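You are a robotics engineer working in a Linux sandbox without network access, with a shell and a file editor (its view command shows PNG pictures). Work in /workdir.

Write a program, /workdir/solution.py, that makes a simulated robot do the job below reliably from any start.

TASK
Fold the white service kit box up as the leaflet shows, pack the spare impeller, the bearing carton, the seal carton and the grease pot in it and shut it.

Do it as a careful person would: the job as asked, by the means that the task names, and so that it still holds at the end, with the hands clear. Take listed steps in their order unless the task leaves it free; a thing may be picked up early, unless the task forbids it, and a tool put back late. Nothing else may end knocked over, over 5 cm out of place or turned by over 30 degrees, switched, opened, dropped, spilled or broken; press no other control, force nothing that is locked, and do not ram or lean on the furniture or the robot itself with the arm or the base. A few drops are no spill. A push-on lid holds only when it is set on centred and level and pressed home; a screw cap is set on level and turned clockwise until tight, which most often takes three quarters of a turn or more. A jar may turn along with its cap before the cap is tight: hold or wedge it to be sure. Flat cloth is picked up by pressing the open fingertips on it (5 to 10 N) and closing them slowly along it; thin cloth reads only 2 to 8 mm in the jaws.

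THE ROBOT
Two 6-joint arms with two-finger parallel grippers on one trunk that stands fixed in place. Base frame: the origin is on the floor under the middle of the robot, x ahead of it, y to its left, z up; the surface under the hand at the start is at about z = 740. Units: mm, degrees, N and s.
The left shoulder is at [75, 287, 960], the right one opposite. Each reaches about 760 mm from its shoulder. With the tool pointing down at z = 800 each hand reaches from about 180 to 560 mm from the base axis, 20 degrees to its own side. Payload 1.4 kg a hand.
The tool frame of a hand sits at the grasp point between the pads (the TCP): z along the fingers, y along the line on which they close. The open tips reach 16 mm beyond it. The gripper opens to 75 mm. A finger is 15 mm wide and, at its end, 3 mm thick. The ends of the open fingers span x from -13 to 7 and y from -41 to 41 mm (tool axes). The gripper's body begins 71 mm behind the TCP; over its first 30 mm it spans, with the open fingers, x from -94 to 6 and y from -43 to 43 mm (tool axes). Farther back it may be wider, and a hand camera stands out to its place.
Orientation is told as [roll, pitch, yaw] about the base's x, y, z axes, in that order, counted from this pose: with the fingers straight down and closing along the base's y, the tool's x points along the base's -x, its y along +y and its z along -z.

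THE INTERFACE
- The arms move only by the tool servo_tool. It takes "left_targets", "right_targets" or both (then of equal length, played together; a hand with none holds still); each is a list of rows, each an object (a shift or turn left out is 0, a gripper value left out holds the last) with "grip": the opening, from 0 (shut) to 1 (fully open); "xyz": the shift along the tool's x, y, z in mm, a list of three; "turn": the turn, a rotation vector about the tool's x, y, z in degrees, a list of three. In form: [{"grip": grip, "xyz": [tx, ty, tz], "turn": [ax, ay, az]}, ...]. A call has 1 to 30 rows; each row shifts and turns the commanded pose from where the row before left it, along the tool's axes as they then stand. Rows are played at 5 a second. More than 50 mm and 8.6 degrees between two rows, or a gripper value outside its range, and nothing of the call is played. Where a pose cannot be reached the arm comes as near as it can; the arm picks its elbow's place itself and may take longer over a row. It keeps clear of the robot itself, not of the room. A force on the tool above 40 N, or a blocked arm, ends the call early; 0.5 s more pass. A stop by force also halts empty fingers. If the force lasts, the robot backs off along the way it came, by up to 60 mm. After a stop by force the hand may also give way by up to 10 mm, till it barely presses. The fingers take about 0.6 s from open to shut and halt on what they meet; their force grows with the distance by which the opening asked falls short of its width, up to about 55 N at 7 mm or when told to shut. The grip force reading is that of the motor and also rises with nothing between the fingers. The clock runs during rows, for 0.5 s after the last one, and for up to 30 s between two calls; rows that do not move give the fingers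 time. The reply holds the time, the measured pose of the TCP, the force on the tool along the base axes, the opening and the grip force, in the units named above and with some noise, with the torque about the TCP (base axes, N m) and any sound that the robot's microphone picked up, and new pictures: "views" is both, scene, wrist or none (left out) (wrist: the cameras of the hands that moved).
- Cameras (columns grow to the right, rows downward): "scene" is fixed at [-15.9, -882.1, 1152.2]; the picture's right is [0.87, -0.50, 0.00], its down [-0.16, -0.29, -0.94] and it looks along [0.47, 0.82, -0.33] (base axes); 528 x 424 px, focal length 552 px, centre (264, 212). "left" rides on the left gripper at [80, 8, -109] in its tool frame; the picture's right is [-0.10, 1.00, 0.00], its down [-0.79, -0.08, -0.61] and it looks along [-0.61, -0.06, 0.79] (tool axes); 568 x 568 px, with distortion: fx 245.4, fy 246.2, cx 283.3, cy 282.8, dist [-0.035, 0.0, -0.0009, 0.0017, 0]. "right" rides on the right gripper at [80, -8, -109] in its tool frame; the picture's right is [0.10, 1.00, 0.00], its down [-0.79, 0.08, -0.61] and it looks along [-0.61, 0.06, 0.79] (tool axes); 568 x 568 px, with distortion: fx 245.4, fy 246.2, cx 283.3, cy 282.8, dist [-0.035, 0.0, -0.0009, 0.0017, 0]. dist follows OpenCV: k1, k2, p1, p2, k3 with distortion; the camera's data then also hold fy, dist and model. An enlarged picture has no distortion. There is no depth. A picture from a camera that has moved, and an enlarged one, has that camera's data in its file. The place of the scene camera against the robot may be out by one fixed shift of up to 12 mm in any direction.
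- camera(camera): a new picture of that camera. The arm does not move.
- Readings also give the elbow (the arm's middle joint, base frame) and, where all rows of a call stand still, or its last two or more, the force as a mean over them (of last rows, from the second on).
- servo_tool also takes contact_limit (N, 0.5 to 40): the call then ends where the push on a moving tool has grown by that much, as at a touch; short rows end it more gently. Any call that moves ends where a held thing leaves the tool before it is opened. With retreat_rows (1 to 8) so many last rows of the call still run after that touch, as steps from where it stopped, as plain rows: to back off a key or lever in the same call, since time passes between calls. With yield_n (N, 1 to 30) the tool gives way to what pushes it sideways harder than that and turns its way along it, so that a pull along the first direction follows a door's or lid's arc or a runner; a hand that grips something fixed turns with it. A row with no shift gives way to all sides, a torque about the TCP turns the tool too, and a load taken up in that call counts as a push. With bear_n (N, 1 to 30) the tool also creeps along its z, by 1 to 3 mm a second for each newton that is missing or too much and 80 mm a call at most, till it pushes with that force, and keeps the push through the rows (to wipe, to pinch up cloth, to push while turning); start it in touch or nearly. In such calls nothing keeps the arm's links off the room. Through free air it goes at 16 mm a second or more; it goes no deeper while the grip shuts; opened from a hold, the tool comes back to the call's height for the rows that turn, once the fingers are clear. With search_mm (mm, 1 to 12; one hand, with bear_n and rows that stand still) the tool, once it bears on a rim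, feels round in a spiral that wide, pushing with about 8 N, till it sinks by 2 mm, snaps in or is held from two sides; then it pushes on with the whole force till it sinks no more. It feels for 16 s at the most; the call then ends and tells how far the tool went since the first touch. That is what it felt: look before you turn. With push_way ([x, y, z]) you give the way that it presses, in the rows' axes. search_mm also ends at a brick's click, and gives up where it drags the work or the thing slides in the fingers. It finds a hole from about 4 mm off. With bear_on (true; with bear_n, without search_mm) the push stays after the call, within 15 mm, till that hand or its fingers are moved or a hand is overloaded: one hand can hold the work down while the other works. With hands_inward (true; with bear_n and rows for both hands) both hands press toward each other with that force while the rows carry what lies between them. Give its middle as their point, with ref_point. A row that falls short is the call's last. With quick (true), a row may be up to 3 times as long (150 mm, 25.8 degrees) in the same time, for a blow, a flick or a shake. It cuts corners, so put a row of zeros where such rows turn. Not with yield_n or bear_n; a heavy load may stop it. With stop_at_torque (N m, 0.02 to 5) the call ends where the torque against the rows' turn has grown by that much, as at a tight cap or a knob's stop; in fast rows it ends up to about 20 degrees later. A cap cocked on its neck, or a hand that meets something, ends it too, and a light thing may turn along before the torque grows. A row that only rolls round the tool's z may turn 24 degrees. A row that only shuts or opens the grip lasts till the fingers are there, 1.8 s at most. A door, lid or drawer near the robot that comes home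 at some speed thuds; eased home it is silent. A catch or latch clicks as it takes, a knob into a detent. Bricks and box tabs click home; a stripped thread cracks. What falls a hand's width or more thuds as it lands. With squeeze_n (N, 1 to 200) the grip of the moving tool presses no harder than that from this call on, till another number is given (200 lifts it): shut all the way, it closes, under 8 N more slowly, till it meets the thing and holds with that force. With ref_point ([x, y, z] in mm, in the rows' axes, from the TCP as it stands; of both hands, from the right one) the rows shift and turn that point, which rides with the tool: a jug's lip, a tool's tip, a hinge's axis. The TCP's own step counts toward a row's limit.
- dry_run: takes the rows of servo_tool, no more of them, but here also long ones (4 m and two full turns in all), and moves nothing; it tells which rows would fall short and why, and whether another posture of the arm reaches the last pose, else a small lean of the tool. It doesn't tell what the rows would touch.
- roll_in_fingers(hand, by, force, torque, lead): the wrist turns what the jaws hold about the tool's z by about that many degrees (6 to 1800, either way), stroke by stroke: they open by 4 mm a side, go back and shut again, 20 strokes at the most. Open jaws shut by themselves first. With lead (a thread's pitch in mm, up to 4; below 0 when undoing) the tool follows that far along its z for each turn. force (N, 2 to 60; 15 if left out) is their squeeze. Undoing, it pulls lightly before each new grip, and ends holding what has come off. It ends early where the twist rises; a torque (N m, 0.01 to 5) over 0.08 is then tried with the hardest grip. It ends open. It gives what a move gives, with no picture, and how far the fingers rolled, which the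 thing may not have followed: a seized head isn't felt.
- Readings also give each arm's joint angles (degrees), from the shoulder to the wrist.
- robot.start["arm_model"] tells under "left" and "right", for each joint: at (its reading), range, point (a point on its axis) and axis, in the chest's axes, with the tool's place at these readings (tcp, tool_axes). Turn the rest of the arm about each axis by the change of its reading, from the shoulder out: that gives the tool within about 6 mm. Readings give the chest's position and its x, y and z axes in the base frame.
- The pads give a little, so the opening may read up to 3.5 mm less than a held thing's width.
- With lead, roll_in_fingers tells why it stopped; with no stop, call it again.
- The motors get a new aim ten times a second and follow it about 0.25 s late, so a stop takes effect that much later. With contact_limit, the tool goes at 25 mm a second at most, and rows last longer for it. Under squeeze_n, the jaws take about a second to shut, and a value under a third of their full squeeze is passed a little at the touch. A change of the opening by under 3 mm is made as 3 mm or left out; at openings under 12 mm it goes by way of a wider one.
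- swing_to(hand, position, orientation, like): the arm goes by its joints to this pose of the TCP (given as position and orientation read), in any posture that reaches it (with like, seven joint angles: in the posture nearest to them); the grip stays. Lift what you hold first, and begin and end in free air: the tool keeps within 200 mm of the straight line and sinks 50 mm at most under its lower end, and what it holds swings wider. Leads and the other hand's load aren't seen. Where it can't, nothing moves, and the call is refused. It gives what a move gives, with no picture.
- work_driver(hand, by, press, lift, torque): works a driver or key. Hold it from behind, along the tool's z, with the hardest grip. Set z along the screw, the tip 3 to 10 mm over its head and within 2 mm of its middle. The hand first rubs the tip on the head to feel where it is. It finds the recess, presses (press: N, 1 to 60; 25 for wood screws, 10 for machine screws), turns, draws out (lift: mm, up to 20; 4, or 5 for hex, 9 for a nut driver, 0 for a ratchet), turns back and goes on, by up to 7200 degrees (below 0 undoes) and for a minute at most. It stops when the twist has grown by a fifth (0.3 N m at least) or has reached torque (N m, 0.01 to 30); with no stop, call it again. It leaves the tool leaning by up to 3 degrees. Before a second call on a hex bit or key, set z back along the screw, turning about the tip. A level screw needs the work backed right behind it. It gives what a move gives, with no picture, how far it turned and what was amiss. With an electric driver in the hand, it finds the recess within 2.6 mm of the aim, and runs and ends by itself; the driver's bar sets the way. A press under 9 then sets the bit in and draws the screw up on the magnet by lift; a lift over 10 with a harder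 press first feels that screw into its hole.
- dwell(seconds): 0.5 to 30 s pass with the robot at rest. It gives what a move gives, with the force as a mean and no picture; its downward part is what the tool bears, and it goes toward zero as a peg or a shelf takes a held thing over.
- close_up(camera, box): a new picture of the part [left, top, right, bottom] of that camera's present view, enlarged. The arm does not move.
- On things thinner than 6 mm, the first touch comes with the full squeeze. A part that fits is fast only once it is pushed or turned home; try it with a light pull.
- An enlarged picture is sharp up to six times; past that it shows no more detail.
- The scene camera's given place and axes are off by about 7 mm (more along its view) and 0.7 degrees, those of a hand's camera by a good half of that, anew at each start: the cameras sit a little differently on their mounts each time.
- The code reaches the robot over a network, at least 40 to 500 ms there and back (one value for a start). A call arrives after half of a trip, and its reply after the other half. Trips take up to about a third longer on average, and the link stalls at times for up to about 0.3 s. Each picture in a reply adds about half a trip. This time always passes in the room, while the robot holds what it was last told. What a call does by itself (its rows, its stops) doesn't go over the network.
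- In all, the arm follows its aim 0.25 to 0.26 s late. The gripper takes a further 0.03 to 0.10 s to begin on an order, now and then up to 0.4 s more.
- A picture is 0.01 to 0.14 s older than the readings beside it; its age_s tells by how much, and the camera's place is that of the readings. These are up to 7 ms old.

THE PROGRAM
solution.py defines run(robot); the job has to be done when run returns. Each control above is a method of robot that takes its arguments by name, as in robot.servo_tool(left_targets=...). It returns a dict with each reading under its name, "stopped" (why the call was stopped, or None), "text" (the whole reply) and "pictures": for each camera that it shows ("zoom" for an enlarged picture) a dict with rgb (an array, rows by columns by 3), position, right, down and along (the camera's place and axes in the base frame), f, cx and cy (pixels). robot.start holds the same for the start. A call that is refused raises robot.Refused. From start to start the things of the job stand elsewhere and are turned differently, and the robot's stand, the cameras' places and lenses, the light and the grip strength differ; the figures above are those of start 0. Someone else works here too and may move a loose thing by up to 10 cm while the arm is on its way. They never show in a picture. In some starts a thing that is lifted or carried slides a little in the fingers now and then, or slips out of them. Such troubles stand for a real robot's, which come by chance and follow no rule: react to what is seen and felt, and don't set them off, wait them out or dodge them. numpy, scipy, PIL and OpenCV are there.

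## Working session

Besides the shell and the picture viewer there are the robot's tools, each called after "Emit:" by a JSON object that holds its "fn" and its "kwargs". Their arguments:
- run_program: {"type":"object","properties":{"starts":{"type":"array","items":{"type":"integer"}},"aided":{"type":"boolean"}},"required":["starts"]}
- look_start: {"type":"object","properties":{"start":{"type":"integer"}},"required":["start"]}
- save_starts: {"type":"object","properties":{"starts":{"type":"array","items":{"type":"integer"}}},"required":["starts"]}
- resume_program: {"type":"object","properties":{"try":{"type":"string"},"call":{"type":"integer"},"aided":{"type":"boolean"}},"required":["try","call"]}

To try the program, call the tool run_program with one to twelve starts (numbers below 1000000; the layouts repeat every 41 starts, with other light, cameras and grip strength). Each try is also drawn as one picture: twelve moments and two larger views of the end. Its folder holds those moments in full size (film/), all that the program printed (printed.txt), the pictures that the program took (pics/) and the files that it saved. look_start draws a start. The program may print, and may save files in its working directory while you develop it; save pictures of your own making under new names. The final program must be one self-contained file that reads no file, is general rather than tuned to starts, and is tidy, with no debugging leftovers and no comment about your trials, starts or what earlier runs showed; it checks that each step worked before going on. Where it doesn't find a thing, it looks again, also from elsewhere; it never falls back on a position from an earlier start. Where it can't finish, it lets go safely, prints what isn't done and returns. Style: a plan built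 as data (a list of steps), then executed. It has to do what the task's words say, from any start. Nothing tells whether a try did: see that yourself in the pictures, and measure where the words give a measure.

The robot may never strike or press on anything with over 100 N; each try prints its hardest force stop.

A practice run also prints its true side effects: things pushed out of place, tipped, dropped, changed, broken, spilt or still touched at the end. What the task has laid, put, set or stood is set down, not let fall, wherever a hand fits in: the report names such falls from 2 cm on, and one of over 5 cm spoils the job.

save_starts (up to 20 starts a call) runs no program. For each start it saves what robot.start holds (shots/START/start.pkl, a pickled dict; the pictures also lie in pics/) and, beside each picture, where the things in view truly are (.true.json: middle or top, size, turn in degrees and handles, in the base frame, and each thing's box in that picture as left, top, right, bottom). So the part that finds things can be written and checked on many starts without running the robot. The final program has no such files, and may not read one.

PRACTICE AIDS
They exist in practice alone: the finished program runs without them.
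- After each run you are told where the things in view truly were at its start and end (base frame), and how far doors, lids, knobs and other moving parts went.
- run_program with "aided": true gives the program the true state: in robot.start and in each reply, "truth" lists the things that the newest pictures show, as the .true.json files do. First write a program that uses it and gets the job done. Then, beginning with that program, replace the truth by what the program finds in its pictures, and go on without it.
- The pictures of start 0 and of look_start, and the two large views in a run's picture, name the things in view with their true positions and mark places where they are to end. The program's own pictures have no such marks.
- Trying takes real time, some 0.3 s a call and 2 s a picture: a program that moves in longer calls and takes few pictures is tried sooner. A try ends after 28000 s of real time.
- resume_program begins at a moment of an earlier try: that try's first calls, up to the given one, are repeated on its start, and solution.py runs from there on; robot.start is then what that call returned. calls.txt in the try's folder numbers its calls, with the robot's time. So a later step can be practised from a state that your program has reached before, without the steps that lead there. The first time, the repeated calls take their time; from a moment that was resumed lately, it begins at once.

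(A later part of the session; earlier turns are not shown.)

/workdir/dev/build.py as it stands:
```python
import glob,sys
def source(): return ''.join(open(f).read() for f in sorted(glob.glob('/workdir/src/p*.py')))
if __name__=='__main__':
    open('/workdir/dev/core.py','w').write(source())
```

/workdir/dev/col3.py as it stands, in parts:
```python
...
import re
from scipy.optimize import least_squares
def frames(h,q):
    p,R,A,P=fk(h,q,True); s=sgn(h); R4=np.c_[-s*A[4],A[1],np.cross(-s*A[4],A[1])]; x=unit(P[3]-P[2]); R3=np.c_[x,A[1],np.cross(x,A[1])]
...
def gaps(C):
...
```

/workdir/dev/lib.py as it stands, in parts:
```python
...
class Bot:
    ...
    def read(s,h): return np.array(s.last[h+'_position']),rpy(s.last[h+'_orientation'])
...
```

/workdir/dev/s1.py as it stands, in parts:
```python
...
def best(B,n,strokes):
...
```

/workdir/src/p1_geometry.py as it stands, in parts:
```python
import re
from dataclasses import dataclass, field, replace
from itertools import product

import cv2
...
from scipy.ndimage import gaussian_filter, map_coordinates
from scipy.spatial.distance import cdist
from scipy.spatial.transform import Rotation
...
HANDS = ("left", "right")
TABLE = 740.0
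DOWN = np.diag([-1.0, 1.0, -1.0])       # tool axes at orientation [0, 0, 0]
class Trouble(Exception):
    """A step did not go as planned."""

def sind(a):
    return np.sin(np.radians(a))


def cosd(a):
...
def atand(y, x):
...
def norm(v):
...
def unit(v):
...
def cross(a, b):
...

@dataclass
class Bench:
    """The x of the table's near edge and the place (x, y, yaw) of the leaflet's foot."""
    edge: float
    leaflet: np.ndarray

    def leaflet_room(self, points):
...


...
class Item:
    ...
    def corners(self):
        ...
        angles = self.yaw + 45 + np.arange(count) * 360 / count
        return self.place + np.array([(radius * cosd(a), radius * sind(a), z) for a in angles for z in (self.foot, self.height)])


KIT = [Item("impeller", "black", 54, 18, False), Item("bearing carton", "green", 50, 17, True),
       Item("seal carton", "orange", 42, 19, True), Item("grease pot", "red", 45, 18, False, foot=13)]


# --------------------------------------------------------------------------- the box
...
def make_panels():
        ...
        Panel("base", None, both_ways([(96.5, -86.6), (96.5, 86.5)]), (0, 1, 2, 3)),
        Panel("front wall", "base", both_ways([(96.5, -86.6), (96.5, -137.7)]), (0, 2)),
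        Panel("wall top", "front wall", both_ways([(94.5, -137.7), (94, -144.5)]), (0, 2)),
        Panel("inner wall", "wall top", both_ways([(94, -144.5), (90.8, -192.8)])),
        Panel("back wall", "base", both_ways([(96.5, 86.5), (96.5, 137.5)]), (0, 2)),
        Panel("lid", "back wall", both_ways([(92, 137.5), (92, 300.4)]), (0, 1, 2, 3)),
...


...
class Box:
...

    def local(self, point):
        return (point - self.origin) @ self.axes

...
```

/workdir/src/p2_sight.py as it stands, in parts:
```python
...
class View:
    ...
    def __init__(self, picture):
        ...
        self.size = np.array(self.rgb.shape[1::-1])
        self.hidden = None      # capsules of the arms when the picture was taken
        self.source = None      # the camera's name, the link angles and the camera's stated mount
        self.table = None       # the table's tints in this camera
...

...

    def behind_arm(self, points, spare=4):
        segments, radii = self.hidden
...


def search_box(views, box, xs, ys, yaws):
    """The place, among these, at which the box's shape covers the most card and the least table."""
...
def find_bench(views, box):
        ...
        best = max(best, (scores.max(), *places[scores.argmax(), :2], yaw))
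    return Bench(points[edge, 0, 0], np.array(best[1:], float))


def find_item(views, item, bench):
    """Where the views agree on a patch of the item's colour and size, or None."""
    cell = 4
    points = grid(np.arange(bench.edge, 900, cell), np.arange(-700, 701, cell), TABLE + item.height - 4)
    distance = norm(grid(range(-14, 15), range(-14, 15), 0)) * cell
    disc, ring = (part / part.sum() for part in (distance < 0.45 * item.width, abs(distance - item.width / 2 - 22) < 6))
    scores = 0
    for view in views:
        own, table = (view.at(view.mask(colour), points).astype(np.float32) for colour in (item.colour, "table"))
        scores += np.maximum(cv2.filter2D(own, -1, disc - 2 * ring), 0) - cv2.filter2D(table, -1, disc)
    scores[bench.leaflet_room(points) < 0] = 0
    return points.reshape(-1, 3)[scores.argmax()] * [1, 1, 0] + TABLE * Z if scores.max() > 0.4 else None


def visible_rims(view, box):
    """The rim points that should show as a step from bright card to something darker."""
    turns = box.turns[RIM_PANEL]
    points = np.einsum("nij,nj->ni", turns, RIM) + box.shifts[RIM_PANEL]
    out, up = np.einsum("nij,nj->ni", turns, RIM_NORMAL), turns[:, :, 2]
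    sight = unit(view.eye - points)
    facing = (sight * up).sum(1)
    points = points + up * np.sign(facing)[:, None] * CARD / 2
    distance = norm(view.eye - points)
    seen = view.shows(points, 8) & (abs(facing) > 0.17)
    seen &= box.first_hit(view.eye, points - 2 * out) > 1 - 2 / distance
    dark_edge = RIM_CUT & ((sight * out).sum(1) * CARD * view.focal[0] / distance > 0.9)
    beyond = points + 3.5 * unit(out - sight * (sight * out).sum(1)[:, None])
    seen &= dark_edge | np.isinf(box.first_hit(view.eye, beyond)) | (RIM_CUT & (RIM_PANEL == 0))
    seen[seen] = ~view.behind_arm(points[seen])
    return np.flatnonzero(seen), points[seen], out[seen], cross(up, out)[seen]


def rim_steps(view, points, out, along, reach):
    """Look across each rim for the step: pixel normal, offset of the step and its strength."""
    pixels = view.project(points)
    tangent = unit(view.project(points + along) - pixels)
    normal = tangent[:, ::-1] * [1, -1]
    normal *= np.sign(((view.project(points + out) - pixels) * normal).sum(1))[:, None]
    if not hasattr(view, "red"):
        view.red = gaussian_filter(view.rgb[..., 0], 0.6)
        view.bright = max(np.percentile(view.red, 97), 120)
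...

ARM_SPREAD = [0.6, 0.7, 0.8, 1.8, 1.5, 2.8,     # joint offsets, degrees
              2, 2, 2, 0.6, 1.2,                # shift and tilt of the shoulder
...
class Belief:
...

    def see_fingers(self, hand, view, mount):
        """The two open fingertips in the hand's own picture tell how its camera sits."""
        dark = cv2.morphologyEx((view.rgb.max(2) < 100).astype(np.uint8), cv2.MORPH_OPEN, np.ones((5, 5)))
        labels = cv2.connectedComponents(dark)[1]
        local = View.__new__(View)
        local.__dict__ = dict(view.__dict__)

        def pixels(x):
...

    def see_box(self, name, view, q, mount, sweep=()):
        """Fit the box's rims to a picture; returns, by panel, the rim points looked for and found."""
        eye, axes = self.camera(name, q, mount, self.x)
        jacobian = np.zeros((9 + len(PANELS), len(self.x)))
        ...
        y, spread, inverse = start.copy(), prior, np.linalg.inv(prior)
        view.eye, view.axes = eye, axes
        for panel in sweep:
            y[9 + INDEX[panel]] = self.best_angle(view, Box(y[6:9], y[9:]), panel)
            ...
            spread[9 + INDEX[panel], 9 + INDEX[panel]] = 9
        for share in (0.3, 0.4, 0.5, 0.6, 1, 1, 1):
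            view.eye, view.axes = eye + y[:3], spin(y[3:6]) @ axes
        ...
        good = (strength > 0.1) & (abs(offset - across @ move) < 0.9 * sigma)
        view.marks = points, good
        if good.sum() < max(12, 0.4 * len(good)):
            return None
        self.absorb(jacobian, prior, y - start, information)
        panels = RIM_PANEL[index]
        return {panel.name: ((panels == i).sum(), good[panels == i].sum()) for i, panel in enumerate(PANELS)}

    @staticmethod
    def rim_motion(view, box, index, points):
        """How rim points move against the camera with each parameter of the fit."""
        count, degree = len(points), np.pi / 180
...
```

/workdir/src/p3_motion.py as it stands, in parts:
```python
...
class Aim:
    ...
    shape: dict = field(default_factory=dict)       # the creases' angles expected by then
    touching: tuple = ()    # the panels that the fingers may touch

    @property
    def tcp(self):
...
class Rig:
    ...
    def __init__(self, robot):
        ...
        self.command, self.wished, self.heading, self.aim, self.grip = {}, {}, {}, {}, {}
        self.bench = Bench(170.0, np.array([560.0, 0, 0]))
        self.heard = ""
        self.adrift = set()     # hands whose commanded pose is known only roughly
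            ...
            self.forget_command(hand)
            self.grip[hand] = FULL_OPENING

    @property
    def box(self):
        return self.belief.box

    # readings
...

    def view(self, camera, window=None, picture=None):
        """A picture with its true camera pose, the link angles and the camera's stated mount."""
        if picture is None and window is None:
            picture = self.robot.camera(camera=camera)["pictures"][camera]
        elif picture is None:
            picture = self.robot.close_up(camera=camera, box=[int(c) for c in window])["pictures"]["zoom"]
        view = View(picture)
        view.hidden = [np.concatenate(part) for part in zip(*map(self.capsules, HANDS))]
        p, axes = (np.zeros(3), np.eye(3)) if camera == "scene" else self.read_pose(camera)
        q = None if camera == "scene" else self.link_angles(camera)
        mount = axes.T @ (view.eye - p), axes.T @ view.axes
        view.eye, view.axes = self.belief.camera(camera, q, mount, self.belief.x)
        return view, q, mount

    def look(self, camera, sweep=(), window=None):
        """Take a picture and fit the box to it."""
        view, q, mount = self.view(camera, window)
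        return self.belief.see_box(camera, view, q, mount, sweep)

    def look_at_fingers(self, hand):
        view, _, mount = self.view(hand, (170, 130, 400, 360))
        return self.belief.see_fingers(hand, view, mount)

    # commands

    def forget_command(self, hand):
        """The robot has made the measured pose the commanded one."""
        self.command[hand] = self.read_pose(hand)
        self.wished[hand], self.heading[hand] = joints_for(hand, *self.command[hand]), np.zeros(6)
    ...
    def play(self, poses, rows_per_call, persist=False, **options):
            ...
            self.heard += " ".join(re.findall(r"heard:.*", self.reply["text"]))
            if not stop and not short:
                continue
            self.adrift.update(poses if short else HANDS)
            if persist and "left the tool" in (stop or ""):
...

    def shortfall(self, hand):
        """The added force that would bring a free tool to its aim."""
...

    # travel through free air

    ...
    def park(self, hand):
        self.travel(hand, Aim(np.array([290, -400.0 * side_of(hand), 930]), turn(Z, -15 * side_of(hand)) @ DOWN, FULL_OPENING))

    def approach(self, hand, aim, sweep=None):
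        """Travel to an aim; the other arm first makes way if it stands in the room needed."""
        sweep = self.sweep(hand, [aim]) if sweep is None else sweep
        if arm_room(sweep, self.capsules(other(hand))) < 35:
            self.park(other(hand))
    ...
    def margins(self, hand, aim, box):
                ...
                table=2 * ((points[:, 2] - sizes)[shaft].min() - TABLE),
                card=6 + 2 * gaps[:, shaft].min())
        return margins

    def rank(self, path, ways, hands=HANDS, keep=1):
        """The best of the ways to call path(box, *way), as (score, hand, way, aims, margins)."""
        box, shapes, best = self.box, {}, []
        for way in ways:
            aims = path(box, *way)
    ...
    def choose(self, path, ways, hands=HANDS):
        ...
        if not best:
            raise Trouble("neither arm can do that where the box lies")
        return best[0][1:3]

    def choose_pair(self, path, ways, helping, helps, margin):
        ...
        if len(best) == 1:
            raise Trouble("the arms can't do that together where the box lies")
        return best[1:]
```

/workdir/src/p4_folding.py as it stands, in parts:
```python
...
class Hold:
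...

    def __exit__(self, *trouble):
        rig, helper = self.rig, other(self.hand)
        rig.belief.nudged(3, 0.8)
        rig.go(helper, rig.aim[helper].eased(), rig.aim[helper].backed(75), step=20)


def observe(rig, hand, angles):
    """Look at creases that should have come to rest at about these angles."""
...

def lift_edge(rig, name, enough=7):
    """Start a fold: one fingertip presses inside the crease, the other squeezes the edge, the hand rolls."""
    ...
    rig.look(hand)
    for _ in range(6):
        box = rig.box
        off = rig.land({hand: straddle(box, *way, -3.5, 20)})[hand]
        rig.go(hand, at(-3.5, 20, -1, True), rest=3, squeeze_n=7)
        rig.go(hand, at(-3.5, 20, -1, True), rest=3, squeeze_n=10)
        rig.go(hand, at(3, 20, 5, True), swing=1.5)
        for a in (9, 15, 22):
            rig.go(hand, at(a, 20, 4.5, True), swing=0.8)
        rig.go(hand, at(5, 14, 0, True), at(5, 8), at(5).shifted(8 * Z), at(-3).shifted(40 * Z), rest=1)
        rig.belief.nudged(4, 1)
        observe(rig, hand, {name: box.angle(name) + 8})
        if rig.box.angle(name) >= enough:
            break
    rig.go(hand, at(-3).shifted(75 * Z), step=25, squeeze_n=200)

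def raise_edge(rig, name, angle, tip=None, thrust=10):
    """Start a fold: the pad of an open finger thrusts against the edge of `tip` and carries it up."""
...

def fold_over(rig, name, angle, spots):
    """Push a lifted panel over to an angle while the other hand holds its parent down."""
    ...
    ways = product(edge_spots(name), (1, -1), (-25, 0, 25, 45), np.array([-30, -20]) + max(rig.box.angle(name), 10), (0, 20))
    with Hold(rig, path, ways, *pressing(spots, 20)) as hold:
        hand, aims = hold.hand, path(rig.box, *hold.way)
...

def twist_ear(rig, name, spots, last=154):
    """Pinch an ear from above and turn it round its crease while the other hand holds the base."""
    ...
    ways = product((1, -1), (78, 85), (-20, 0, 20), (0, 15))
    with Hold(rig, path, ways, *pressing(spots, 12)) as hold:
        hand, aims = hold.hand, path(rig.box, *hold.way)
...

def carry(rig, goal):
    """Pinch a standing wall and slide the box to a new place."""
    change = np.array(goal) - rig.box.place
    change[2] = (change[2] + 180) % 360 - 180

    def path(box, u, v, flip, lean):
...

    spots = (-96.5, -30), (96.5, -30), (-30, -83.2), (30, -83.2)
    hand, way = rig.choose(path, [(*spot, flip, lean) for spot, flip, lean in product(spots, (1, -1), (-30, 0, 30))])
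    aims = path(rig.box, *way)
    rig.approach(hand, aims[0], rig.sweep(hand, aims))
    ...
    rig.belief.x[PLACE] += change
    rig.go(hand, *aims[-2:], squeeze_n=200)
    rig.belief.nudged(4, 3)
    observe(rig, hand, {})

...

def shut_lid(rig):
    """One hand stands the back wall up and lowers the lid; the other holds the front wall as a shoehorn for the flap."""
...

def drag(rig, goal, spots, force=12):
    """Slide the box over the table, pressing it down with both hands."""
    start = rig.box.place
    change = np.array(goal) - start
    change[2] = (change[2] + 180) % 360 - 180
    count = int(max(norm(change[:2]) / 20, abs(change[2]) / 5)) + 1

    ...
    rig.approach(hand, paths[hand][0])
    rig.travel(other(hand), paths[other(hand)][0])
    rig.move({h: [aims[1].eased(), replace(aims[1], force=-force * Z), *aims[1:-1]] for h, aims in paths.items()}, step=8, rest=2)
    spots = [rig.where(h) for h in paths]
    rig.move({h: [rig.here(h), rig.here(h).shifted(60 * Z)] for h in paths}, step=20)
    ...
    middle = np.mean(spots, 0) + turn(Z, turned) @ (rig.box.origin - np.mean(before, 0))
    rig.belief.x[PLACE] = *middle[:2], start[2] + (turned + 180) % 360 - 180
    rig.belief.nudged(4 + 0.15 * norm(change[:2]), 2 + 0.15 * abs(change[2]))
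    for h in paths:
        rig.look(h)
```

```bash
cd /workdir; cp -r src dev/src_ctx5; python3 - <<'E'
def sub(s,a,b,n=1):
    assert s.count(a)>=1,a
    return s.replace(a,b) if n==0 else s.replace(a,b,n)
# ---------------- p1
p='src/p1_geometry.py'; s=open(p).read()
s=sub(s,'import re\n','import re\nfrom contextlib import suppress\nfrom copy import copy, deepcopy\n')
s=sub(s,'''def sind(a):''','''class OutOfReach(Trouble):
    """The arms can't do a step where the things lie."""


class Rehearsed(Exception):
    """A step that was only thought through has come to its first move."""


def wrapped(a):
    return (a + 180) % 360 - 180


def sind(a):''')
s=sub(s,'''    """The x of the table's near edge and the place (x, y, yaw) of the leaflet's foot."""
    edge: float
    leaflet: np.ndarray
''','''    """The x of the table's near edge, the place (x, y, yaw) of the leaflet's foot and bare spots aside."""
    edge: float
    leaflet: np.ndarray
    spots: np.ndarray = None
''')
s=sub(s,'@dataclass\nclass Item:','@dataclass(eq=False)\nclass Item:')
s=sub(s,'''        return self.place + np.array([(radius * cosd(a), radius * sind(a), z) for a in angles for z in (self.foot, self.height)])
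''','''        return self.place + np.array([(radius * cosd(a), radius * sind(a), z) for a in angles for z in (self.foot, self.height)])

    def distances(self, points):
        x, y, z = np.moveaxis((points - self.place) @ turn(Z, self.yaw), -1, 0)
        aside = np.maximum(abs(x), abs(y)) if self.square else np.hypot(x, y)
        return np.maximum(aside - self.width / 2, z - self.height)
''')
s=sub(s,'''    def local(self, point):
''','''    def corners(self, names=INDEX):
        return np.concatenate([self.point(PANEL[name].corners, name) for name in names])

    def local(self, point):
''')
open(p,'w').write(s)
# ---------------- p2
p='src/p2_sight.py'; s=open(p).read()
s=sub(s,'''        self.hidden = None      # capsules of the arms when the picture was taken
''','''        self.arms = None        # the pixels that the arms may cover
''')
a=s.index('    def behind_arm('); b=s.index('def search_box(')
s=s[:a]+'''    def mark_arms(self, segments, radii, cell=8):
        pixels = grid(*(np.arange(cell / 2, size + cell / 2, cell) for size in self.size[::-1]), 0)[..., 1::-1]
        rays = unit(self.rays(pixels))
        lengths = (self.eye[2] - TABLE) / np.maximum(-rays[:, 2:], 0.25)
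        ends = self.eye + np.stack([35 * rays, lengths * rays], 1)
        covered = (segment_gaps(ends[:, None], segments) < radii + 4).any(1).reshape(pixels.shape[:2])
        self.arms = covered.repeat(cell, 0).repeat(cell, 1)[:self.size[1], :self.size[0]]

    def window(self, points, spare):
        """The square part of the picture that shows these points with some mm to spare."""
        pixels = np.clip(self.project(points[:, None] + spare * np.r_[np.eye(3), -np.eye(3)]).reshape(-1, 2), 0, self.size)
        width = np.clip(np.ptp(pixels, axis=0).max(), 95, self.size.min())
        corner = np.clip((pixels.min(0) + pixels.max(0) - width) / 2, 0, self.size - width)
        return [*corner, *corner + width]


'''+s[b:]
s=sub(s,'''    return Bench(points[edge, 0, 0], np.array(best[1:], float))
''','''    roomy = cv2.erode(bare.astype(np.uint8), np.ones((21, 21)), borderValue=0)[::6, ::6] > 0
    return Bench(points[edge, 0, 0], np.array(best[1:], float), points[::6, ::6][roomy])
''')
a=s.index('def find_item('); b=s.index('def rim_steps(')
s=s[:a]+'''def find_item(views, item, bench):
    """Where the views agree on a patch of the item's colour and size on table or card, or None."""
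    cell = 4
    points = grid(np.arange(bench.edge - 60, 900, cell), np.arange(-700, 701, cell), TABLE + (item.foot + item.height) / 2)
    distance = norm(grid(range(-14, 15), range(-14, 15), 0)) * cell
    disc, ring = (part / part.sum() for part in (distance < 0.45 * item.width, abs(distance - item.width / 2 - 22) < 6))
    scores = 0
    for view in views:
        own, table, card = (view.at(view.mask(colour) & ~view.arms, points).astype(np.float32) for colour in (item.colour, "table", "card"))
        patch = np.maximum(cv2.filter2D(own, -1, disc - 1.5 * ring), 0)
        scores += patch * cv2.filter2D(table + card, -1, ring) - 0.5 * cv2.filter2D(table, -1, disc)
    scores[bench.leaflet_room(points) < 0] = 0
    return points.reshape(-1, 3)[scores.argmax()] * [1, 1, 0] + TABLE * Z if scores.max() > 0.15 else None


def fit_item(view, item):
    """Fit an item's outline to the patch of its colour near where it should be; None if that fails."""
    scale = view.focal[0] / norm(item.place - view.eye)
    patch = (view.mask(item.colour) & ~view.arms).astype(np.uint8)
    patch = cv2.morphologyEx(patch, cv2.MORPH_OPEN, np.ones((int(scale) + 1,) * 2))
    count, labels, stats, middles = cv2.connectedComponentsWithStats(cv2.dilate(patch, np.ones((int(10 * scale),) * 2)))
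    off = norm(middles - view.project(item.place + Z * item.height / 2)) / scale
    near = [k for k in range(1, count) if off[k] < 45 and stats[k, cv2.CC_STAT_AREA] > (20 * scale) ** 2]
    if not near:
        return None
    pixels = np.argwhere(np.isin(labels, near) & (patch > 0))[:, ::-1]
    ways = np.array([(cosd(a), sind(a)) for a in range(0, 360, 10)])
    extents = (pixels @ ways.T).max(0)

    def placed(x):
        return replace(item, place=np.array([x[0], x[1], item.place[2]]), yaw=x[2])

    def misses(x):
        return ((view.project(placed(x).corners()) @ ways.T).max(0) - extents) / scale - x[3]

    middle = view.on_level(pixels.mean(0), item.place[2] + item.height / 2)[0]
    fit = min((least_squares(misses, [*middle[:2], yaw, 0], loss="soft_l1") for yaw in (1, 31, 61)), key=lambda fit: fit.cost)
    return placed(fit.x) if abs(fit.x[3]) < 3.5 and np.std(fit.fun) < 2.5 else None


def visible_rims(view, box, chosen):
    """Those of the chosen rim points that should show as a step from bright card to something darker."""
    index = np.flatnonzero(chosen)
    panels, cut = RIM_PANEL[index], RIM_CUT[index]
    turns = box.turns[panels]
    points = np.einsum("nij,nj->ni", turns, RIM[index]) + box.shifts[panels]
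    out, up = np.einsum("nij,nj->ni", turns, RIM_NORMAL[index]), turns[:, :, 2]
    sight = unit(view.eye - points)
    facing = (sight * up).sum(1)
    points = points + up * np.sign(facing)[:, None] * CARD / 2
    distance = norm(view.eye - points)
    seen = view.shows(points, 8) & (abs(facing) > 0.17) & ~view.at(view.arms, points)
    seen &= box.first_hit(view.eye, points - 2 * out) > 1 - 2 / distance
    dark_edge = cut & ((sight * out).sum(1) * CARD * view.focal[0] / distance > 0.9)
    beyond = points + 3.5 * unit(out - sight * (sight * out).sum(1)[:, None])
    seen &= dark_edge | np.isinf(box.first_hit(view.eye, beyond)) | (cut & (panels == 0))
    return index[seen], points[seen], out[seen], cross(up, out)[seen]


'''+s[b:]
s=sub(s,'''ARM_SPREAD = [''','''def moved_rims(creases):
    return MOVED_BY[:, [INDEX[name] for name in creases]].any(1)[RIM_PANEL]


def rim_score(views, box, creases):
    """How well the rims that these creases move match the pictures."""
    score = 0.0
    for view in views:
        index, points, out, along = visible_rims(view, box, moved_rims(creases))
        if len(index):
            reach = np.maximum(2, 2.2 * view.focal[0] / norm(points - view.eye))
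            _, offset, strength = rim_steps(view, points, out, along, reach)
            score += ((strength > 0.1) * (1 - 0.3 * abs(offset) / reach) - 0.35).sum()
            score -= view.at(view.mask("table"), points - 6 * out).sum()
    return score


def find_shape(views, boxes, creases):
    """Starting from each of these shapes, turn crease after crease to where the most rim shows."""
    found = []
    for box in boxes:
        for coarse in (True, False):
            for name in sorted(creases, key=INDEX.get):
                angles = np.arange(0, 121, 3) if coarse else box.angle(name) + np.arange(-6, 6.1, 1.5)
                box = max((box.folded({name: angle}) for angle in angles),
                          key=lambda bent: rim_score(views, bent, [name]) - 0.03 * abs(bent.angle(name) - box.angle(name)))
        found.append(box)
    return max(found, key=lambda box: rim_score(views, box, creases))


ARM_SPREAD = [''')
s=sub(s,'''    def see_fingers(self, hand, view, mount):
        """The two open fingertips in the hand's own picture tell how its camera sits."""
''','''    def see_fingers(self, view):
        """The two open fingertips in the hand's own picture tell how its camera sits."""
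        hand, _, mount = view.source
''')
s=sub(s,'''        local = View.__new__(View)
        local.__dict__ = dict(view.__dict__)
''','''        local = copy(view)
''')
s=sub(s,'''    def see_box(self, name, view, q, mount, sweep=()):
        """Fit the box's rims to a picture; returns, by panel, the rim points looked for and found."""
''','''    def see_box(self, view, unsure=()):
        """Fit the box's rims to a picture, but for those that unsure creases move.

        Returns the share of them that was found, or None if hardly any is in view."""
        name, q, mount = view.source
''')
a=s.index('        view.eye, view.axes = eye, axes\n        for panel in sweep'); b=s.index('        for share in (0.3')
s=s[:a]+s[b:]
s=sub(s,'visible_rims(view, box)\n            if len(index) < 12','visible_rims(view, box, ~moved_rims(unsure))\n            if len(index) < 12')
a=s.index('        view.marks = points, good'); b=s.index('    @staticmethod\n    def rim_motion')
s=s[:a]+'''        view.marks = points, good
        if good.sum() >= max(12, 0.45 * len(good)):
            self.absorb(jacobian, prior, y - start, information)
        return good.mean()

'''+s[b:]
s=s[:s.index('\n    @staticmethod\n    def best_angle')]
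open(p,'w').write(s)
p='src/p1_geometry.py'; s=open(p).read()
s=sub(s,'from scipy.spatial.distance','from scipy.optimize import least_squares\nfrom scipy.spatial.distance')
open(p,'w').write(s)
# ---------------- p3
p='src/p3_motion.py'; s=open(p).read()
s=sub(s,'''    touching: tuple = ()    # the panels that the fingers may touch
''','''    touching: tuple = ()    # the panels that the fingers may touch
    item: Item = None       # the thing that the fingers are after
''')
s=sub(s,'''        self.bench = Bench(170.0, np.array([560.0, 0, 0]))
''','''        self.bench, self.items = None, deepcopy(KIT)
        self.held = {}          # by hand, the aim at which it took the thing that it holds
        self.rehearsing = False
''')
s=sub(s,'''            self.grip[hand] = FULL_OPENING

''','''            self.grip[hand] = FULL_OPENING
        self.first = {}         # the cameras' first views, which tell how each sits and tints
        for camera, picture in robot.start["pictures"].items():
            self.first[camera] = self.view(camera, picture=picture)

''')
a=s.index('    def view(self, camera'); b=s.index('    # commands')
s=s[:a]+'''    def view(self, camera, window=None, picture=None):
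        """A picture, or an enlarged part of one, with its camera's true pose."""
        if picture is None and window is None:
            picture = self.robot.camera(camera=camera)["pictures"][camera]
        elif picture is None:
            picture = self.robot.close_up(camera=camera, box=[int(c) for c in window])["pictures"]["zoom"]
        view = View(picture)
        p, axes = (np.zeros(3), np.eye(3)) if camera == "scene" else self.read_pose(camera)
        q = None if camera == "scene" else self.link_angles(camera)
        view.source = camera, q, (axes.T @ (view.eye - p), axes.T @ view.axes)
        view.eye, view.axes = self.belief.camera(*view.source, self.belief.x)
        view.table = self.first[camera].table if camera in self.first else view.table_tints()
        view.mark_arms(*(np.concatenate(part) for part in zip(*map(self.capsules, HANDS))))
        return view

    def close_view(self, hand, points, spare):
        """An enlarged picture of these points from a hand's camera."""
        lens = copy(self.first[hand])
        lens.eye, lens.axes = self.belief.camera(hand, self.link_angles(hand), lens.source[2], self.belief.x)
        return self.view(hand, lens.window(points, spare))

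    def look(self, hand):
        """Refine the box's place against a hand, and notice if it isn't there."""
        share = self.belief.see_box(self.view(hand))
        if share is not None and share < 0.4:
            raise Trouble("the box is not where it was")

'''+s[b:]
s=sub(s,'''            if not stop and not short:
                continue
''','''            if not stop and not short:
                continue
''')
a=s.index('    def shortfall('); b=s.index('    # travel through free air')
s=s[:a]+s[b:]
s=sub(s,'''        self.travel(hand, Aim(np.array([290, -400.0 * side_of(hand), 930]), turn(Z, -15 * side_of(hand)) @ DOWN, FULL_OPENING))
''','''        """Go to the watch post: clear of the work, with the whole box in view."""
        s = side_of(hand)
        post = Aim(np.array([280, -320.0 * s, 1000]), turn(Z, 15 * s) @ turn(X, 32 * s) @ DOWN @ turn(Y, -25), FULL_OPENING, 0 * Z)
        if norm(self.aim[hand].tcp - post.tcp) > 1:
            self.travel(hand, post)
''')
s=sub(s,'''        sweep = self.sweep(hand, [aim]) if sweep is None else sweep
''','''        if self.rehearsing:
            raise Rehearsed
        sweep = self.sweep(hand, [aim]) if sweep is None else sweep
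''')
s=sub(s,'''                card=6 + 2 * gaps[:, shaft].min())
''','''                card=6 + 2 * gaps[:, shaft].min())
            if aim.force[2] < -9:
                margins["edge"] = (aim.p[0] - self.bench.edge - 8) / 1.5
            if aim.item:
                rest = [item.distances(points) - sizes for item in self.items if item.name != aim.item.name and item.place is not None]
                margins["things"] = 3 + np.min([gaps[1:].min(0) + 6, *rest])
''')
s=sub(s,'raise Trouble("neither arm','raise OutOfReach("neither arm')
s=sub(s,'do that where the box lies")\n        return best[0]','do that where things lie")\n        return best[0]')
s=sub(s,'raise Trouble("the arms can','raise OutOfReach("the arms can')
open(p,'w').write(s)
# ---------------- p4
p='src/p4_folding.py'; s=open(p).read()
import re
a=s.index('def observe('); b=s.index('def lift_edge(')
s=s[:a]+s[b:]
s=re.sub(r'^    observe\(.*\n','',s,flags=re.M)
s=sub(s,'''    def __exit__(self, *trouble):
        rig, helper = self.rig, other(self.hand)
        rig.belief.nudged(3, 0.8)
        rig.go(helper, rig.aim[helper].eased(), rig.aim[helper].backed(75), step=20)
''','''    def __exit__(self, trouble, *_):
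        rig, helper = self.rig, other(self.hand)
        if not trouble:
            rig.go(helper, rig.aim[helper].eased(), rig.aim[helper].backed(75), step=20)
''')
s=sub(s,'def lift_edge(rig, name, enough=7):','def lift_edge(rig, name):')
a=s.index('    for _ in range(6):\n        box = rig.box'); b=s.index('def raise_edge(')
s=s[:a]+'''    box = rig.box
    off = rig.land({hand: straddle(box, *way, -3.5, 20)})[hand]
    rig.go(hand, at(-3.5, 20, -1, True), rest=3, squeeze_n=7)
    rig.go(hand, at(-3.5, 20, -1, True), rest=3, squeeze_n=10)
    rig.go(hand, at(3, 20, 5, True), swing=1.5, persist=2)
    for a in (9, 15, 22):
        rig.go(hand, at(a, 20, 4.5, True), swing=0.8, persist=2)
    rig.go(hand, at(5, 14, 0, True), at(5, 8), at(5).shifted(8 * Z), at(-3).shifted(40 * Z), rest=1, persist=2)
    rig.go(hand, at(-3).shifted(75 * Z), step=25, squeeze_n=200)


'''+s[b:]
s=sub(s,'''    change = np.array(goal) - rig.box.place
    change[2] = (change[2] + 180) % 360 - 180
''','''    change = change_to(rig.box, goal)
''')
s=sub(s,'''def carry(rig, goal):''','''def change_to(box, goal):
    return np.r_[goal[:2] - box.place[:2], wrapped(goal[2] - box.place[2])]


def carry(rig, goal):''')
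s=sub(s,'''    spots = (-96.5, -30), (96.5, -30), (-30, -83.2), (30, -83.2)
    hand, way = rig.choose(path, [(*spot, flip, lean) for spot, flip, lean in product(spots, (1, -1), (-30, 0, 30))])
''','''    walls = {"left side": (-96.5, -30), "right side": (96.5, -30), "inner wall": (0, -83.2)}
    spots = [spot for name, spot in walls.items() if rig.box.angle(name) > 80]
    hand, way = rig.choose(path, [(*spot, flip, lean) for spot, flip, lean in product(spots, (1, -1), (-30, 0, 30))])
''')
s=sub(s,'''    rig.go(hand, *aims[-2:], squeeze_n=200)
    rig.belief.nudged(4, 3)
''','''    rig.go(hand, *aims[-2:], squeeze_n=200)
''')
s=sub(s,'''def drag(rig, goal, spots, force=12):
    """Slide the box over the table, pressing it down with both hands."""
    start = rig.box.place
    change = np.array(goal) - start
    change[2] = (change[2] + 180) % 360 - 180
''','''def drag(rig, goal, force=12):
    """Slide the blank over the table, pressing it down with both hands."""
    start, change = rig.box.place, 1.1 * change_to(rig.box, goal)
    spots = [list(product((-50, 0, 50), vs)) for vs in ((-120, -50), (160, 220))]
''')
s=sub(s,'''start[2] + (turned + 180) % 360 - 180
    rig.belief.nudged(4 + 0.15 * norm(change[:2]), 2 + 0.15 * abs(change[2]))
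    for h in paths:
        rig.look(h)
''','''start[2] + wrapped(turned)
    rig.belief.nudged(0.15 * norm(change[:2]), 0.15 * abs(change[2]))
''')
s=sub(s,'''    rig.travel(other(hand), paths[other(hand)][0])
''','''    rig.travel(other(hand), paths[other(hand)][0])
    rig.look(hand)
''')
open(p,'w').write(s)
E
cat > src/p5_packing.py <<'E'


# --------------------------------------------------------------------------- keeping track of things

def survey(rig):
    """Find the blank, the bench and the items, and learn the errors of the arms and cameras."""
    views = list(rig.first.values())
    find_blank(rig, views)
    rig.bench = find_bench(views, rig.box)
    for hand in HANDS:
        s, middle, fingers_seen = side_of(hand), rig.box.point([0, 30, 0]), False
        out = unit((middle - shoulder(hand)) * [1, 1, 0])
        near = middle - out * max((middle - shoulder(hand)) @ out - 400, 30) + 110 * Z
        aims = [Aim(np.array([350, -380.0 * s, 950]), turn(Z, -5 * s) @ DOWN @ turn(Y, -25), FULL_OPENING)]
        for heading, pitch, roll, back in ((0, 10, 0, 40), (-60, 25, 20, -10), (60, 25, -25, 20), (0, 40, 0, 30), (80, 15, 25, -20)):
            axes = turn(cross(out, Z), pitch) @ turn(out, roll * s) @ tool_axes(-Z, turn(Z, heading * s) @ -out)
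            aims.append(Aim(near - out * back, axes, FULL_OPENING))
        for aim in aims:
            if min(rig.margins(hand, aim, rig.box).values()) > 3:
                rig.approach(hand, aim)
                fingers_seen = fingers_seen or rig.belief.see_fingers(rig.view(hand, (170, 130, 400, 360)))
                views.append(rig.view(hand))
                rig.belief.see_box(views[-1])
        rig.park(hand)
    views += look_round(rig)
    for view in views:
        view.eye, view.axes = rig.belief.camera(*view.source, rig.belief.x)
    rig.bench = find_bench(views, rig.box)
    spot_items(rig, views)


def find_blank(rig, views):
    """Try the flat blank either way round; if neither fits, look from the watch posts too."""
    for _ in range(2):
        fits = []
        for yaw in (0, 180):
            belief = deepcopy(rig.belief)
            belief.x[PLACE] = find_box(views, Box((420, 0, yaw), 0 * rig.box.angles), np.arange(yaw - 90, yaw + 90, 6))
            belief.nudged(15, 3)
            fits.append((sum(belief.see_box(copy(view)) or 0 for view in views) / len(views), belief))
        share, belief = max(fits, key=lambda fit: fit[0])
        rig.belief.x[PLACE] = belief.x[PLACE]
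        if share > 0.55:
            rig.belief = belief
            for view in views:
                view.eye, view.axes = belief.camera(*view.source, belief.x)
            return
        rig.bench = find_bench(views, rig.box)
        views = look_round(rig)
    raise Trouble("the blank was not found")


def look_round(rig):
    """Whole pictures from both watch posts and from the fixed camera."""
    for hand in sorted(HANDS, key=lambda hand: -rig.aim[hand].p[2]):
        rig.park(hand)
    return [rig.view(camera) for camera in (*HANDS, "scene")]


def inspect(rig, likely):
    """Measure the box from both watch posts; `likely` gives the creases that may have moved and their likely angles."""
    before = rig.box
    for name, angle in likely.items():
        rig.belief.expect(name, angle, 20)
    rig.belief.nudged(5, 2)
    for hand in sorted(HANDS, key=lambda hand: -rig.aim[hand].p[2]):
        rig.park(hand)
    fits = []
    for reach in (0, 60, 220):
        belief = deepcopy(rig.belief)
        if reach:
            yaws = belief.x[PLACE][2] + np.arange(-1, 1.01, 20 / reach) * reach / 4
            belief.x[PLACE] = find_box(look_round(rig), belief.box, yaws, reach)
        corners = np.r_[belief.box.corners(), before.folded({"place": belief.box.place}).corners()]
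        views = [rig.close_view(hand, corners, 20) for hand in HANDS]
        fits.append(fit_box(belief, views, before, list(likely)))
        if fits[-1][0] > 0.7:
            break
    share, belief = max(fits, key=lambda fit: fit[0])
    if share < 0.5:
        raise Trouble("the box can't be made out")
    rig.belief = belief


def fit_box(belief, views, before, unsure):
    """Find the box's place by its sure parts, then the unsure creases; returns the share of rim found and the belief."""
    if unsure:
        rough = deepcopy(belief)
        for view in views:
            rough.see_box(view, unsure)
        box = rough.box
        box = find_shape(views, [box, box.folded({name: before.angle(name) for name in unsure})], unsure)
        belief.x[PLACE] = box.place
        for name in unsure:
            belief.expect(name, box.angle(name), 2)
    return np.mean([belief.see_box(view) or 0 for view in views]), belief


def spot_items(rig, views):
    """Note the items that these views show somewhere new."""
    for item in rig.items:
        place = find_item(views, item, rig.bench)
        if place is not None and (item.place is None or norm(place - item.place) > 30):
            item.place = place + Z * CARD * (rig.box.distances(place[None] + CARD * Z).min() < 2)


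def search(rig, item):
    """Look for an item from one place after another."""
    item.place = None
    views = look_round(rig)
    posts = [(hand, x, y, heading) for x, y, heading in ((350, 380, 5), (400, 130, -30), (300, 450, 40)) for hand in HANDS]
    for hand, x, y, heading in posts:
        spot_items(rig, views)
        if item.place is not None:
            return
        s = side_of(hand)
        with suppress(Trouble):
            rig.approach(hand, Aim(np.array([x, -s * y, 960.0]), turn(Z, -s * heading) @ DOWN @ turn(Y, -20), FULL_OPENING))
            views.append(rig.view(hand))
    raise Trouble(f"the {item.name} was not found")


# --------------------------------------------------------------------------- handling the items

SLOTS = list(product((-45, 45), (-30, 38)))     # where the items go: clear of the wings and the flap


def gripping(item, place, heading, pitch, opening, **rest):
    """The fingertips stand on either side of an item, level with its underside."""
    axes = turn(Z, heading) @ DOWN @ turn(Y, -pitch)
    return Aim(place, axes, opening, np.array([lowest_x(axes), 0, TIP]), item=item, **rest)


def grips(item, pitches):
    headings = item.yaw + np.arange(0, 360, 90) if item.square else range(0, 360, 30)
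    return list(product(headings, pitches))


def taking(item):
    def path(box, heading, pitch):
        low = gripping(item, item.place, heading, pitch, FULL_OPENING)
        return [low.backed(55).shifted(-12 * low.axes[:, 0]), low.shifted(28 * Z), low]
    return path


def setting(item):
    def path(box, spot, heading, pitch):
        low = gripping(item, np.array(spot), heading, pitch, item.width, bite=12)
        loose = replace(low, opening=min(item.width + 14, FULL_OPENING), bite=0)
        height = 40 + 40 * (spot[2] > TABLE + 1)
        return [low.shifted(height * Z), low, loose, loose.shifted(height * Z)]
    return path


def sight_item(rig, hand, item):
    """Measure an item's place in a close picture; returns by how much it was off."""
    seen = fit_item(rig.close_view(hand, item.corners(), 45), item)
    if seen is None:
        return None
    off = norm(seen.place - item.place) + item.square * abs((seen.yaw - item.yaw + 45) % 90 - 45) / 2
    item.place, item.yaw = seen.place, seen.yaw
    return off


def shift_item(rig, item, spots, headings, pitches):
    """Take an item and set it down at one of these spots."""
    for _ in range(7):
        if item.place is None:
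            search(rig, item)
        options = []
        for hand, pitch in product(HANDS, pitches):
            takes = rig.rank(taking(item), grips(item, [pitch]), [hand])
            sets = takes and rig.rank(setting(item), product(spots, headings, [pitch]), [hand])
            options += [(soft_min([takes[0][0], sets[0][0], 14]) - pitch / 15, hand, takes[0], sets[0])] if sets else []
        if not options:
            raise OutOfReach(f"the {item.name} can't be reached")
        _, hand, take, put = max(options, key=lambda option: option[0])
        rig.approach(hand, take[3][0])
        off = sight_item(rig, hand, item)
        if off is None:
            item.place = None
        elif off < 9:
            break
    else:
        raise Trouble(f"the {item.name} can't be made out")
    heading, pitch = take[2]
    heading += item.square * ((item.yaw - heading + 45) % 90 - 45)
    _, over, low = taking(item)(rig.box, heading, pitch)
    rig.go(hand, over, step=15, rest=1)
    rig.go(hand, low.shifted(4 * Z), replace(low, force=-1.5 * Z), step=6, rest=1)
    if rig.where(hand)[2] > low.p[2] + 8:
        raise Trouble(f"a finger landed on the {item.name}")
    rig.held[hand] = held = replace(low, opening=item.width, bite=12)
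    rig.go(hand, held, rest=5, squeeze_n=20)
    rig.go(hand, held.shifted((put[3][0].p[2] - put[3][1].p[2]) * Z), step=10, rest=1)
    if abs(rig.opening(hand) - item.width + 2) > 7:
        raise Trouble(f"the {item.name} is not in the fingers")
    rig.approach(hand, put[3][0])
    if put[2][0][2] > TABLE + 1:
        before = rig.box
        rig.look(hand)
        put = put[:2] + ((rig.box.point(before.local(np.array(put[2][0]))), *put[2][1:]),)
    set_down(rig, hand, *put[2])


def set_down(rig, hand, spot, heading, pitch):
    """Lower the held item until it bears on what is under it, then let go."""
    item = rig.held[hand].item
    above, low, loose, clear = setting(item)(rig.box, spot, heading, pitch)
    rig.go(hand, above, low.shifted(12 * Z), step=10, rest=1)
    rig.go(hand, replace(low, force=-3 * Z), step=4, rest=2)
    rig.go(hand, loose, rest=3, squeeze_n=200)
    del rig.held[hand]
    item.place, item.yaw = low.p, heading
    rig.go(hand, clear, step=12, rest=1)
    if sight_item(rig, hand, item) is None:
        item.place = None


def set_aside(rig, item, places):
    """Put an item on a bare spot that the box, at any of these places, leaves free."""
    spots = rig.bench.spots
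    others = [thing.distances(spots) - 75 for thing in rig.items if thing is not item and thing.place is not None]
    free = np.min([Box(place, rig.box.angles).distances(spots).min(0) - 115 for place in places] + others, 0) > 0
    spots = spots[free & (abs(spots[:, 1]) > 380) & (spots[:, 1] * item.place[1] > 0)]
    spots = spots[np.argsort(norm(abs(spots[:, :2]) - [380, 450]))[:4]]
    shift_item(rig, item, list(map(tuple, spots)), range(-90, 91, 30), (0, 15, 30, 45))


def packed(rig, item):
    return item.place is not None and min(abs(rig.box.local(item.place)[:2] - slot).max() for slot in SLOTS) < 13


def pack(rig, item):
    """Put an item in a free corner of the tray, after first fetching it nearer if need be."""
    box = rig.box
    spots = [box.point([*slot, CARD]) for slot in SLOTS]
    spots = [tuple(spot) for spot in spots
             if all(thing is item or thing.place is None or thing.distances(spot) > item.width / 2 + 3 for thing in rig.items)]
    headings = box.place[2] + np.arange(0, 360, 90 if item.square else 30)
    try:
        shift_item(rig, item, spots, headings, (0, 15))
    except OutOfReach:
        set_aside(rig, item, [box.place])
E
cat > src/p6_plan.py <<'E'


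# --------------------------------------------------------------------------- the plan

@dataclass
class Step:
    """One piece of the job, tried until it is seen to be done."""
    name: str
    action: callable
    arguments: tuple
    stance: tuple               # where the box had best lie for it: x, y, yaw
    likely: dict                # the creases that it moves, and where they should come to rest
    done: callable
    tries: int = 4


def at_least(*bounds):
    """A check that creases, given as pairs of name and angle, have reached these angles."""
    return lambda rig: all(rig.box.angle(name) >= angle for name, angle in bounds)


def make_plan(rig):
    """The leaflet's steps, the packing and the shutting, for the way round that the blank lies."""
    lid_on_right = cosd(rig.box.place[2]) < 0
    near, far = ("right", "left") if lid_on_right else ("left", "right")

    def stance(x, y, yaw=180):
        x = max(x, rig.bench.edge + 55)
        return (x, y, yaw) if lid_on_right else (x, -y, 180 - yaw)

    near_side, far_side = near + " side", far + " side"
    close, roomy, middle = stance(380, 38), stance(max(416, rig.bench.edge + 155), 35), stance(390, 25)
    plan = [
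        Step("lift the far side", raise_edge, (far_side, 60), close, {far_side: 28}, at_least((far_side, 10))),
        Step("fold the far side up", fold_over, (far_side, 145), close, {far_side: 88}, at_least((far_side, 84))),
        Step("lift the near side", lift_edge, (near_side,), roomy, {near_side: 8}, at_least((near_side, 7)), tries=8),
        Step("fold the near side up", fold_over, (near_side, 145), roomy, {near_side: 88}, at_least((near_side, 84)))]
    for end, side in product(("front", "back"), (far, near)):
        ear = f"{side} {end} ear"
        plan.append(Step(f"fold the {ear} in", twist_ear, (ear,), middle, {ear: 92, side + " side": 85}, at_least((ear, 86))))
    plan += [
        Step("lift the front wall", raise_edge, ("front wall", 55, "inner wall", 6), middle,
             {"front wall": 22, "wall top": 2, "inner wall": 2}, at_least(("front wall", 8))),
        Step("roll the front wall into its slots", roll_front, (), middle,
             {"front wall": 90, "wall top": 81, "inner wall": 98, near_side: 89, far_side: 89}, at_least(("front wall", 84))),
        Step("lift the back wall", raise_back, (58,), middle, {"back wall": 22, "lid": 0}, at_least(("back wall", 12))),
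        Step("fold the back wall up", swing_lid, (), middle, {"back wall": 48, "lid": 42}, at_least(("back wall", 36), ("lid", 25)))]
    for wing in (near + " wing", far + " wing"):
        plan.append(Step(f"fold the {wing} in", twist_wing, (wing,), stance(425, 30, 140),
                         {wing: 88, "back wall": 46, "lid": 40}, at_least((wing, 84))))
    last = stance(400, 20, 184)
    plan.append(Step("fold the flap in", twist_flap, (), last, {"flap": 54, "back wall": 42, "lid": 34}, at_least(("flap", 46))))
    for item in rig.items:
        plan.append(Step(f"pack the {item.name}", pack, (item,), None, {}, lambda rig, item=item: packed(rig, item), tries=6))
    plan.append(Step("shut the lid", shut_lid, (), last, {"back wall": 89, "lid": 90, "flap": 84}, at_least(("back wall", 84), ("lid", 85))))
    return plan


def leaflet_gap(rig, place):
    corners = Box(place, rig.box.angles).corners()
    return rig.bench.leaflet_room(np.r_[corners, (corners + np.roll(corners, 1, 0)) / 2]).min()


def feasible(rig, place, action, *arguments):
    """Think an action through with the box at that place."""
    double = copy(rig)
    double.belief, double.rehearsing = deepcopy(rig.belief), True
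    double.belief.x[PLACE] = place
    try:
        action(double, *arguments)
    except Rehearsed:
        return True
    except OutOfReach:
        return False


STANCE_SPREAD = np.array([12, 35, 7.0])     # x, y and yaw: how far the box may lie from a stance


def choose_stance(rig, step):
    """The place nearest to a step's stance at which the box has room and the arms can do it."""
    if abs(change_to(rig.box, step.stance) / STANCE_SPREAD).max() < 1 and leaflet_gap(rig, rig.box.place) > 8:
        yield rig.box.place
    offsets = sorted(grid(range(-4, 5), range(-3, 4), range(-3, 4)).reshape(-1, 3), key=norm)
    places = (place for place in step.stance + offsets * STANCE_SPREAD if leaflet_gap(rig, place) > 18)
    yield from islice(places, 60)


def make_room(rig, places):
    """Set aside the items that the box would come near at any of these places."""
    spot_items(rig, look_round(rig))
    for item in rig.items:
        if item.place is None:
            search(rig, item)
        if not packed(rig, item) and min(Box(place, rig.box.angles).distances(item.place[None]).min() for place in places) < 75:
            set_aside(rig, item, places)


def move_box(rig, goal):
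    """Bring the box toward a goal: in one go if it can be, else as far as the leaflet and the arms allow."""
    start, change = rig.box.place, change_to(rig.box, goal)
    make_room(rig, [start + change * share for share in np.linspace(0, 1, 6)])
    least = min(leaflet_gap(rig, start) - 2, 10)
    for part in ((1, 1, 1), (0.5, 0.5, 0.5), (1, 1, 0), (0, 0, 1), (0, 1, 0), (1, 0, 0), (0.25, 0.25, 0.25)):
        worthwhile = abs(change * part / STANCE_SPREAD).max() > 0.25
        if worthwhile and all(leaflet_gap(rig, start + change * part * share) > least for share in np.linspace(0.1, 1.1, 6)):
            for action in (carry, drag)[:1 + (rig.box.angle("back wall") < 5 and rig.box.angle("front wall") < 5)]:
                with suppress(OutOfReach):
                    return action(rig, start + change * part)
    raise Trouble("the box can't be moved to where it is needed")


def take_stance(rig, step):
    """Move the box until the step can be done where it lies."""
    goal = next((place for place in choose_stance(rig, step) if feasible(rig, place, step.action, *step.arguments)), None)
    if goal is None:
        raise Trouble("there is no place for the box at which that can be done")
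    for _ in range(6):
        off = abs(change_to(rig.box, goal) / STANCE_SPREAD).max()
        if off < 0.25 or (off < 0.8 and feasible(rig, rig.box.place, step.action, *step.arguments)):
            return
        move_box(rig, goal)
        inspect(rig, {})


def let_go(rig):
    """After trouble: take the load off both hands, set down what is held, open and draw back."""
    with suppress(Trouble):
        rig.move({hand: [rig.here(hand)] for hand in HANDS})
    for hand, held in list(rig.held.items()):
        with suppress(Trouble):
            if rig.opening(hand) > held.opening - 15:
                rig.travel(hand, held.shifted(40 * Z))
                set_down(rig, hand, held.p, atand(-held.axes[0, 1], held.axes[1, 1]), np.degrees(np.arcsin(-held.axes[2, 0])))
        if rig.held.pop(hand, None):
            held.item.place = None
    for hand in sorted(HANDS, key=lambda hand: -rig.where(hand)[2]):
        with suppress(Trouble):
            loose = replace(rig.here(hand), opening=min(rig.opening(hand) + 14, FULL_OPENING), bite=0)
            rig.go(hand, loose, rest=2, squeeze_n=200)
            rig.go(hand, loose.backed(25), loose.backed(45).shifted(15 * Z))


def perform(rig, step):
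    """Try a step until it is seen to be done; returns whether it is."""
    for _ in range(step.tries):
        if step.done(rig):
            return True
        for part in ("act", "check"):
            try:
                if part == "check":
                    inspect(rig, step.likely)
                    continue
                if step.stance:
                    take_stance(rig, step)
                step.action(rig, *step.arguments)
            except Trouble as trouble:
                print(f"{step.name}: {trouble}")
                let_go(rig)
    return step.done(rig)


def run(robot):
    rig = Rig(robot)
    survey(rig)
    plan = make_plan(rig)
    for k, step in enumerate(plan):
        if not perform(rig, step):
            print("Not done:", ", ".join(step.name for step in plan[k:]))
            return
    print("The box is folded, packed and shut.")
E
python3 - <<'E'
def sub(s,a,b):
    assert s.count(a)>=1,a
    return s.replace(a,b,1)
p='/workdir/src/p4_folding.py'; s=open(p).read()
s=sub(s,'def fold_over(rig, name, angle, spots):','def fold_over(rig, name, angle):')
s=sub(s,'''*pressing(spots, 20)) as hold''','''*pressing(behind(name, (50, 90)), 20)) as hold''')
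s=sub(s,'def twist_ear(rig, name, spots, last=154):','def twist_ear(rig, name, last=154):')
s=sub(s,'*pressing(spots, 12)) as hold','*pressing(product((-40, 0, 40), (-120, -50, 50, 120)), 12)) as hold')
s=sub(s,'''def shut_lid(rig):''','''def twist_wing(rig, name):
    twist_panel(rig, name, [(123 * np.sign(PANEL[name].hinge[0]), 274)], (-20, 0, 20), 152)


def twist_flap(rig):
    """The flap is left well short of square: it then presses on the front wall and keeps the lid shut."""
    twist_panel(rig, "flap", [(-40, 329), (40, 329)], (0, -20), 100)


def shut_lid(rig):''')
open(p,'w').write(s)
p='/workdir/src/p1_geometry.py'; s=open(p).read()
s=sub(s,'import product','import islice, product'); open(p,'w').write(s)
E
python3 dev/build.py; cd dev; python3 -c "import core"
```

```text
(no output)
```

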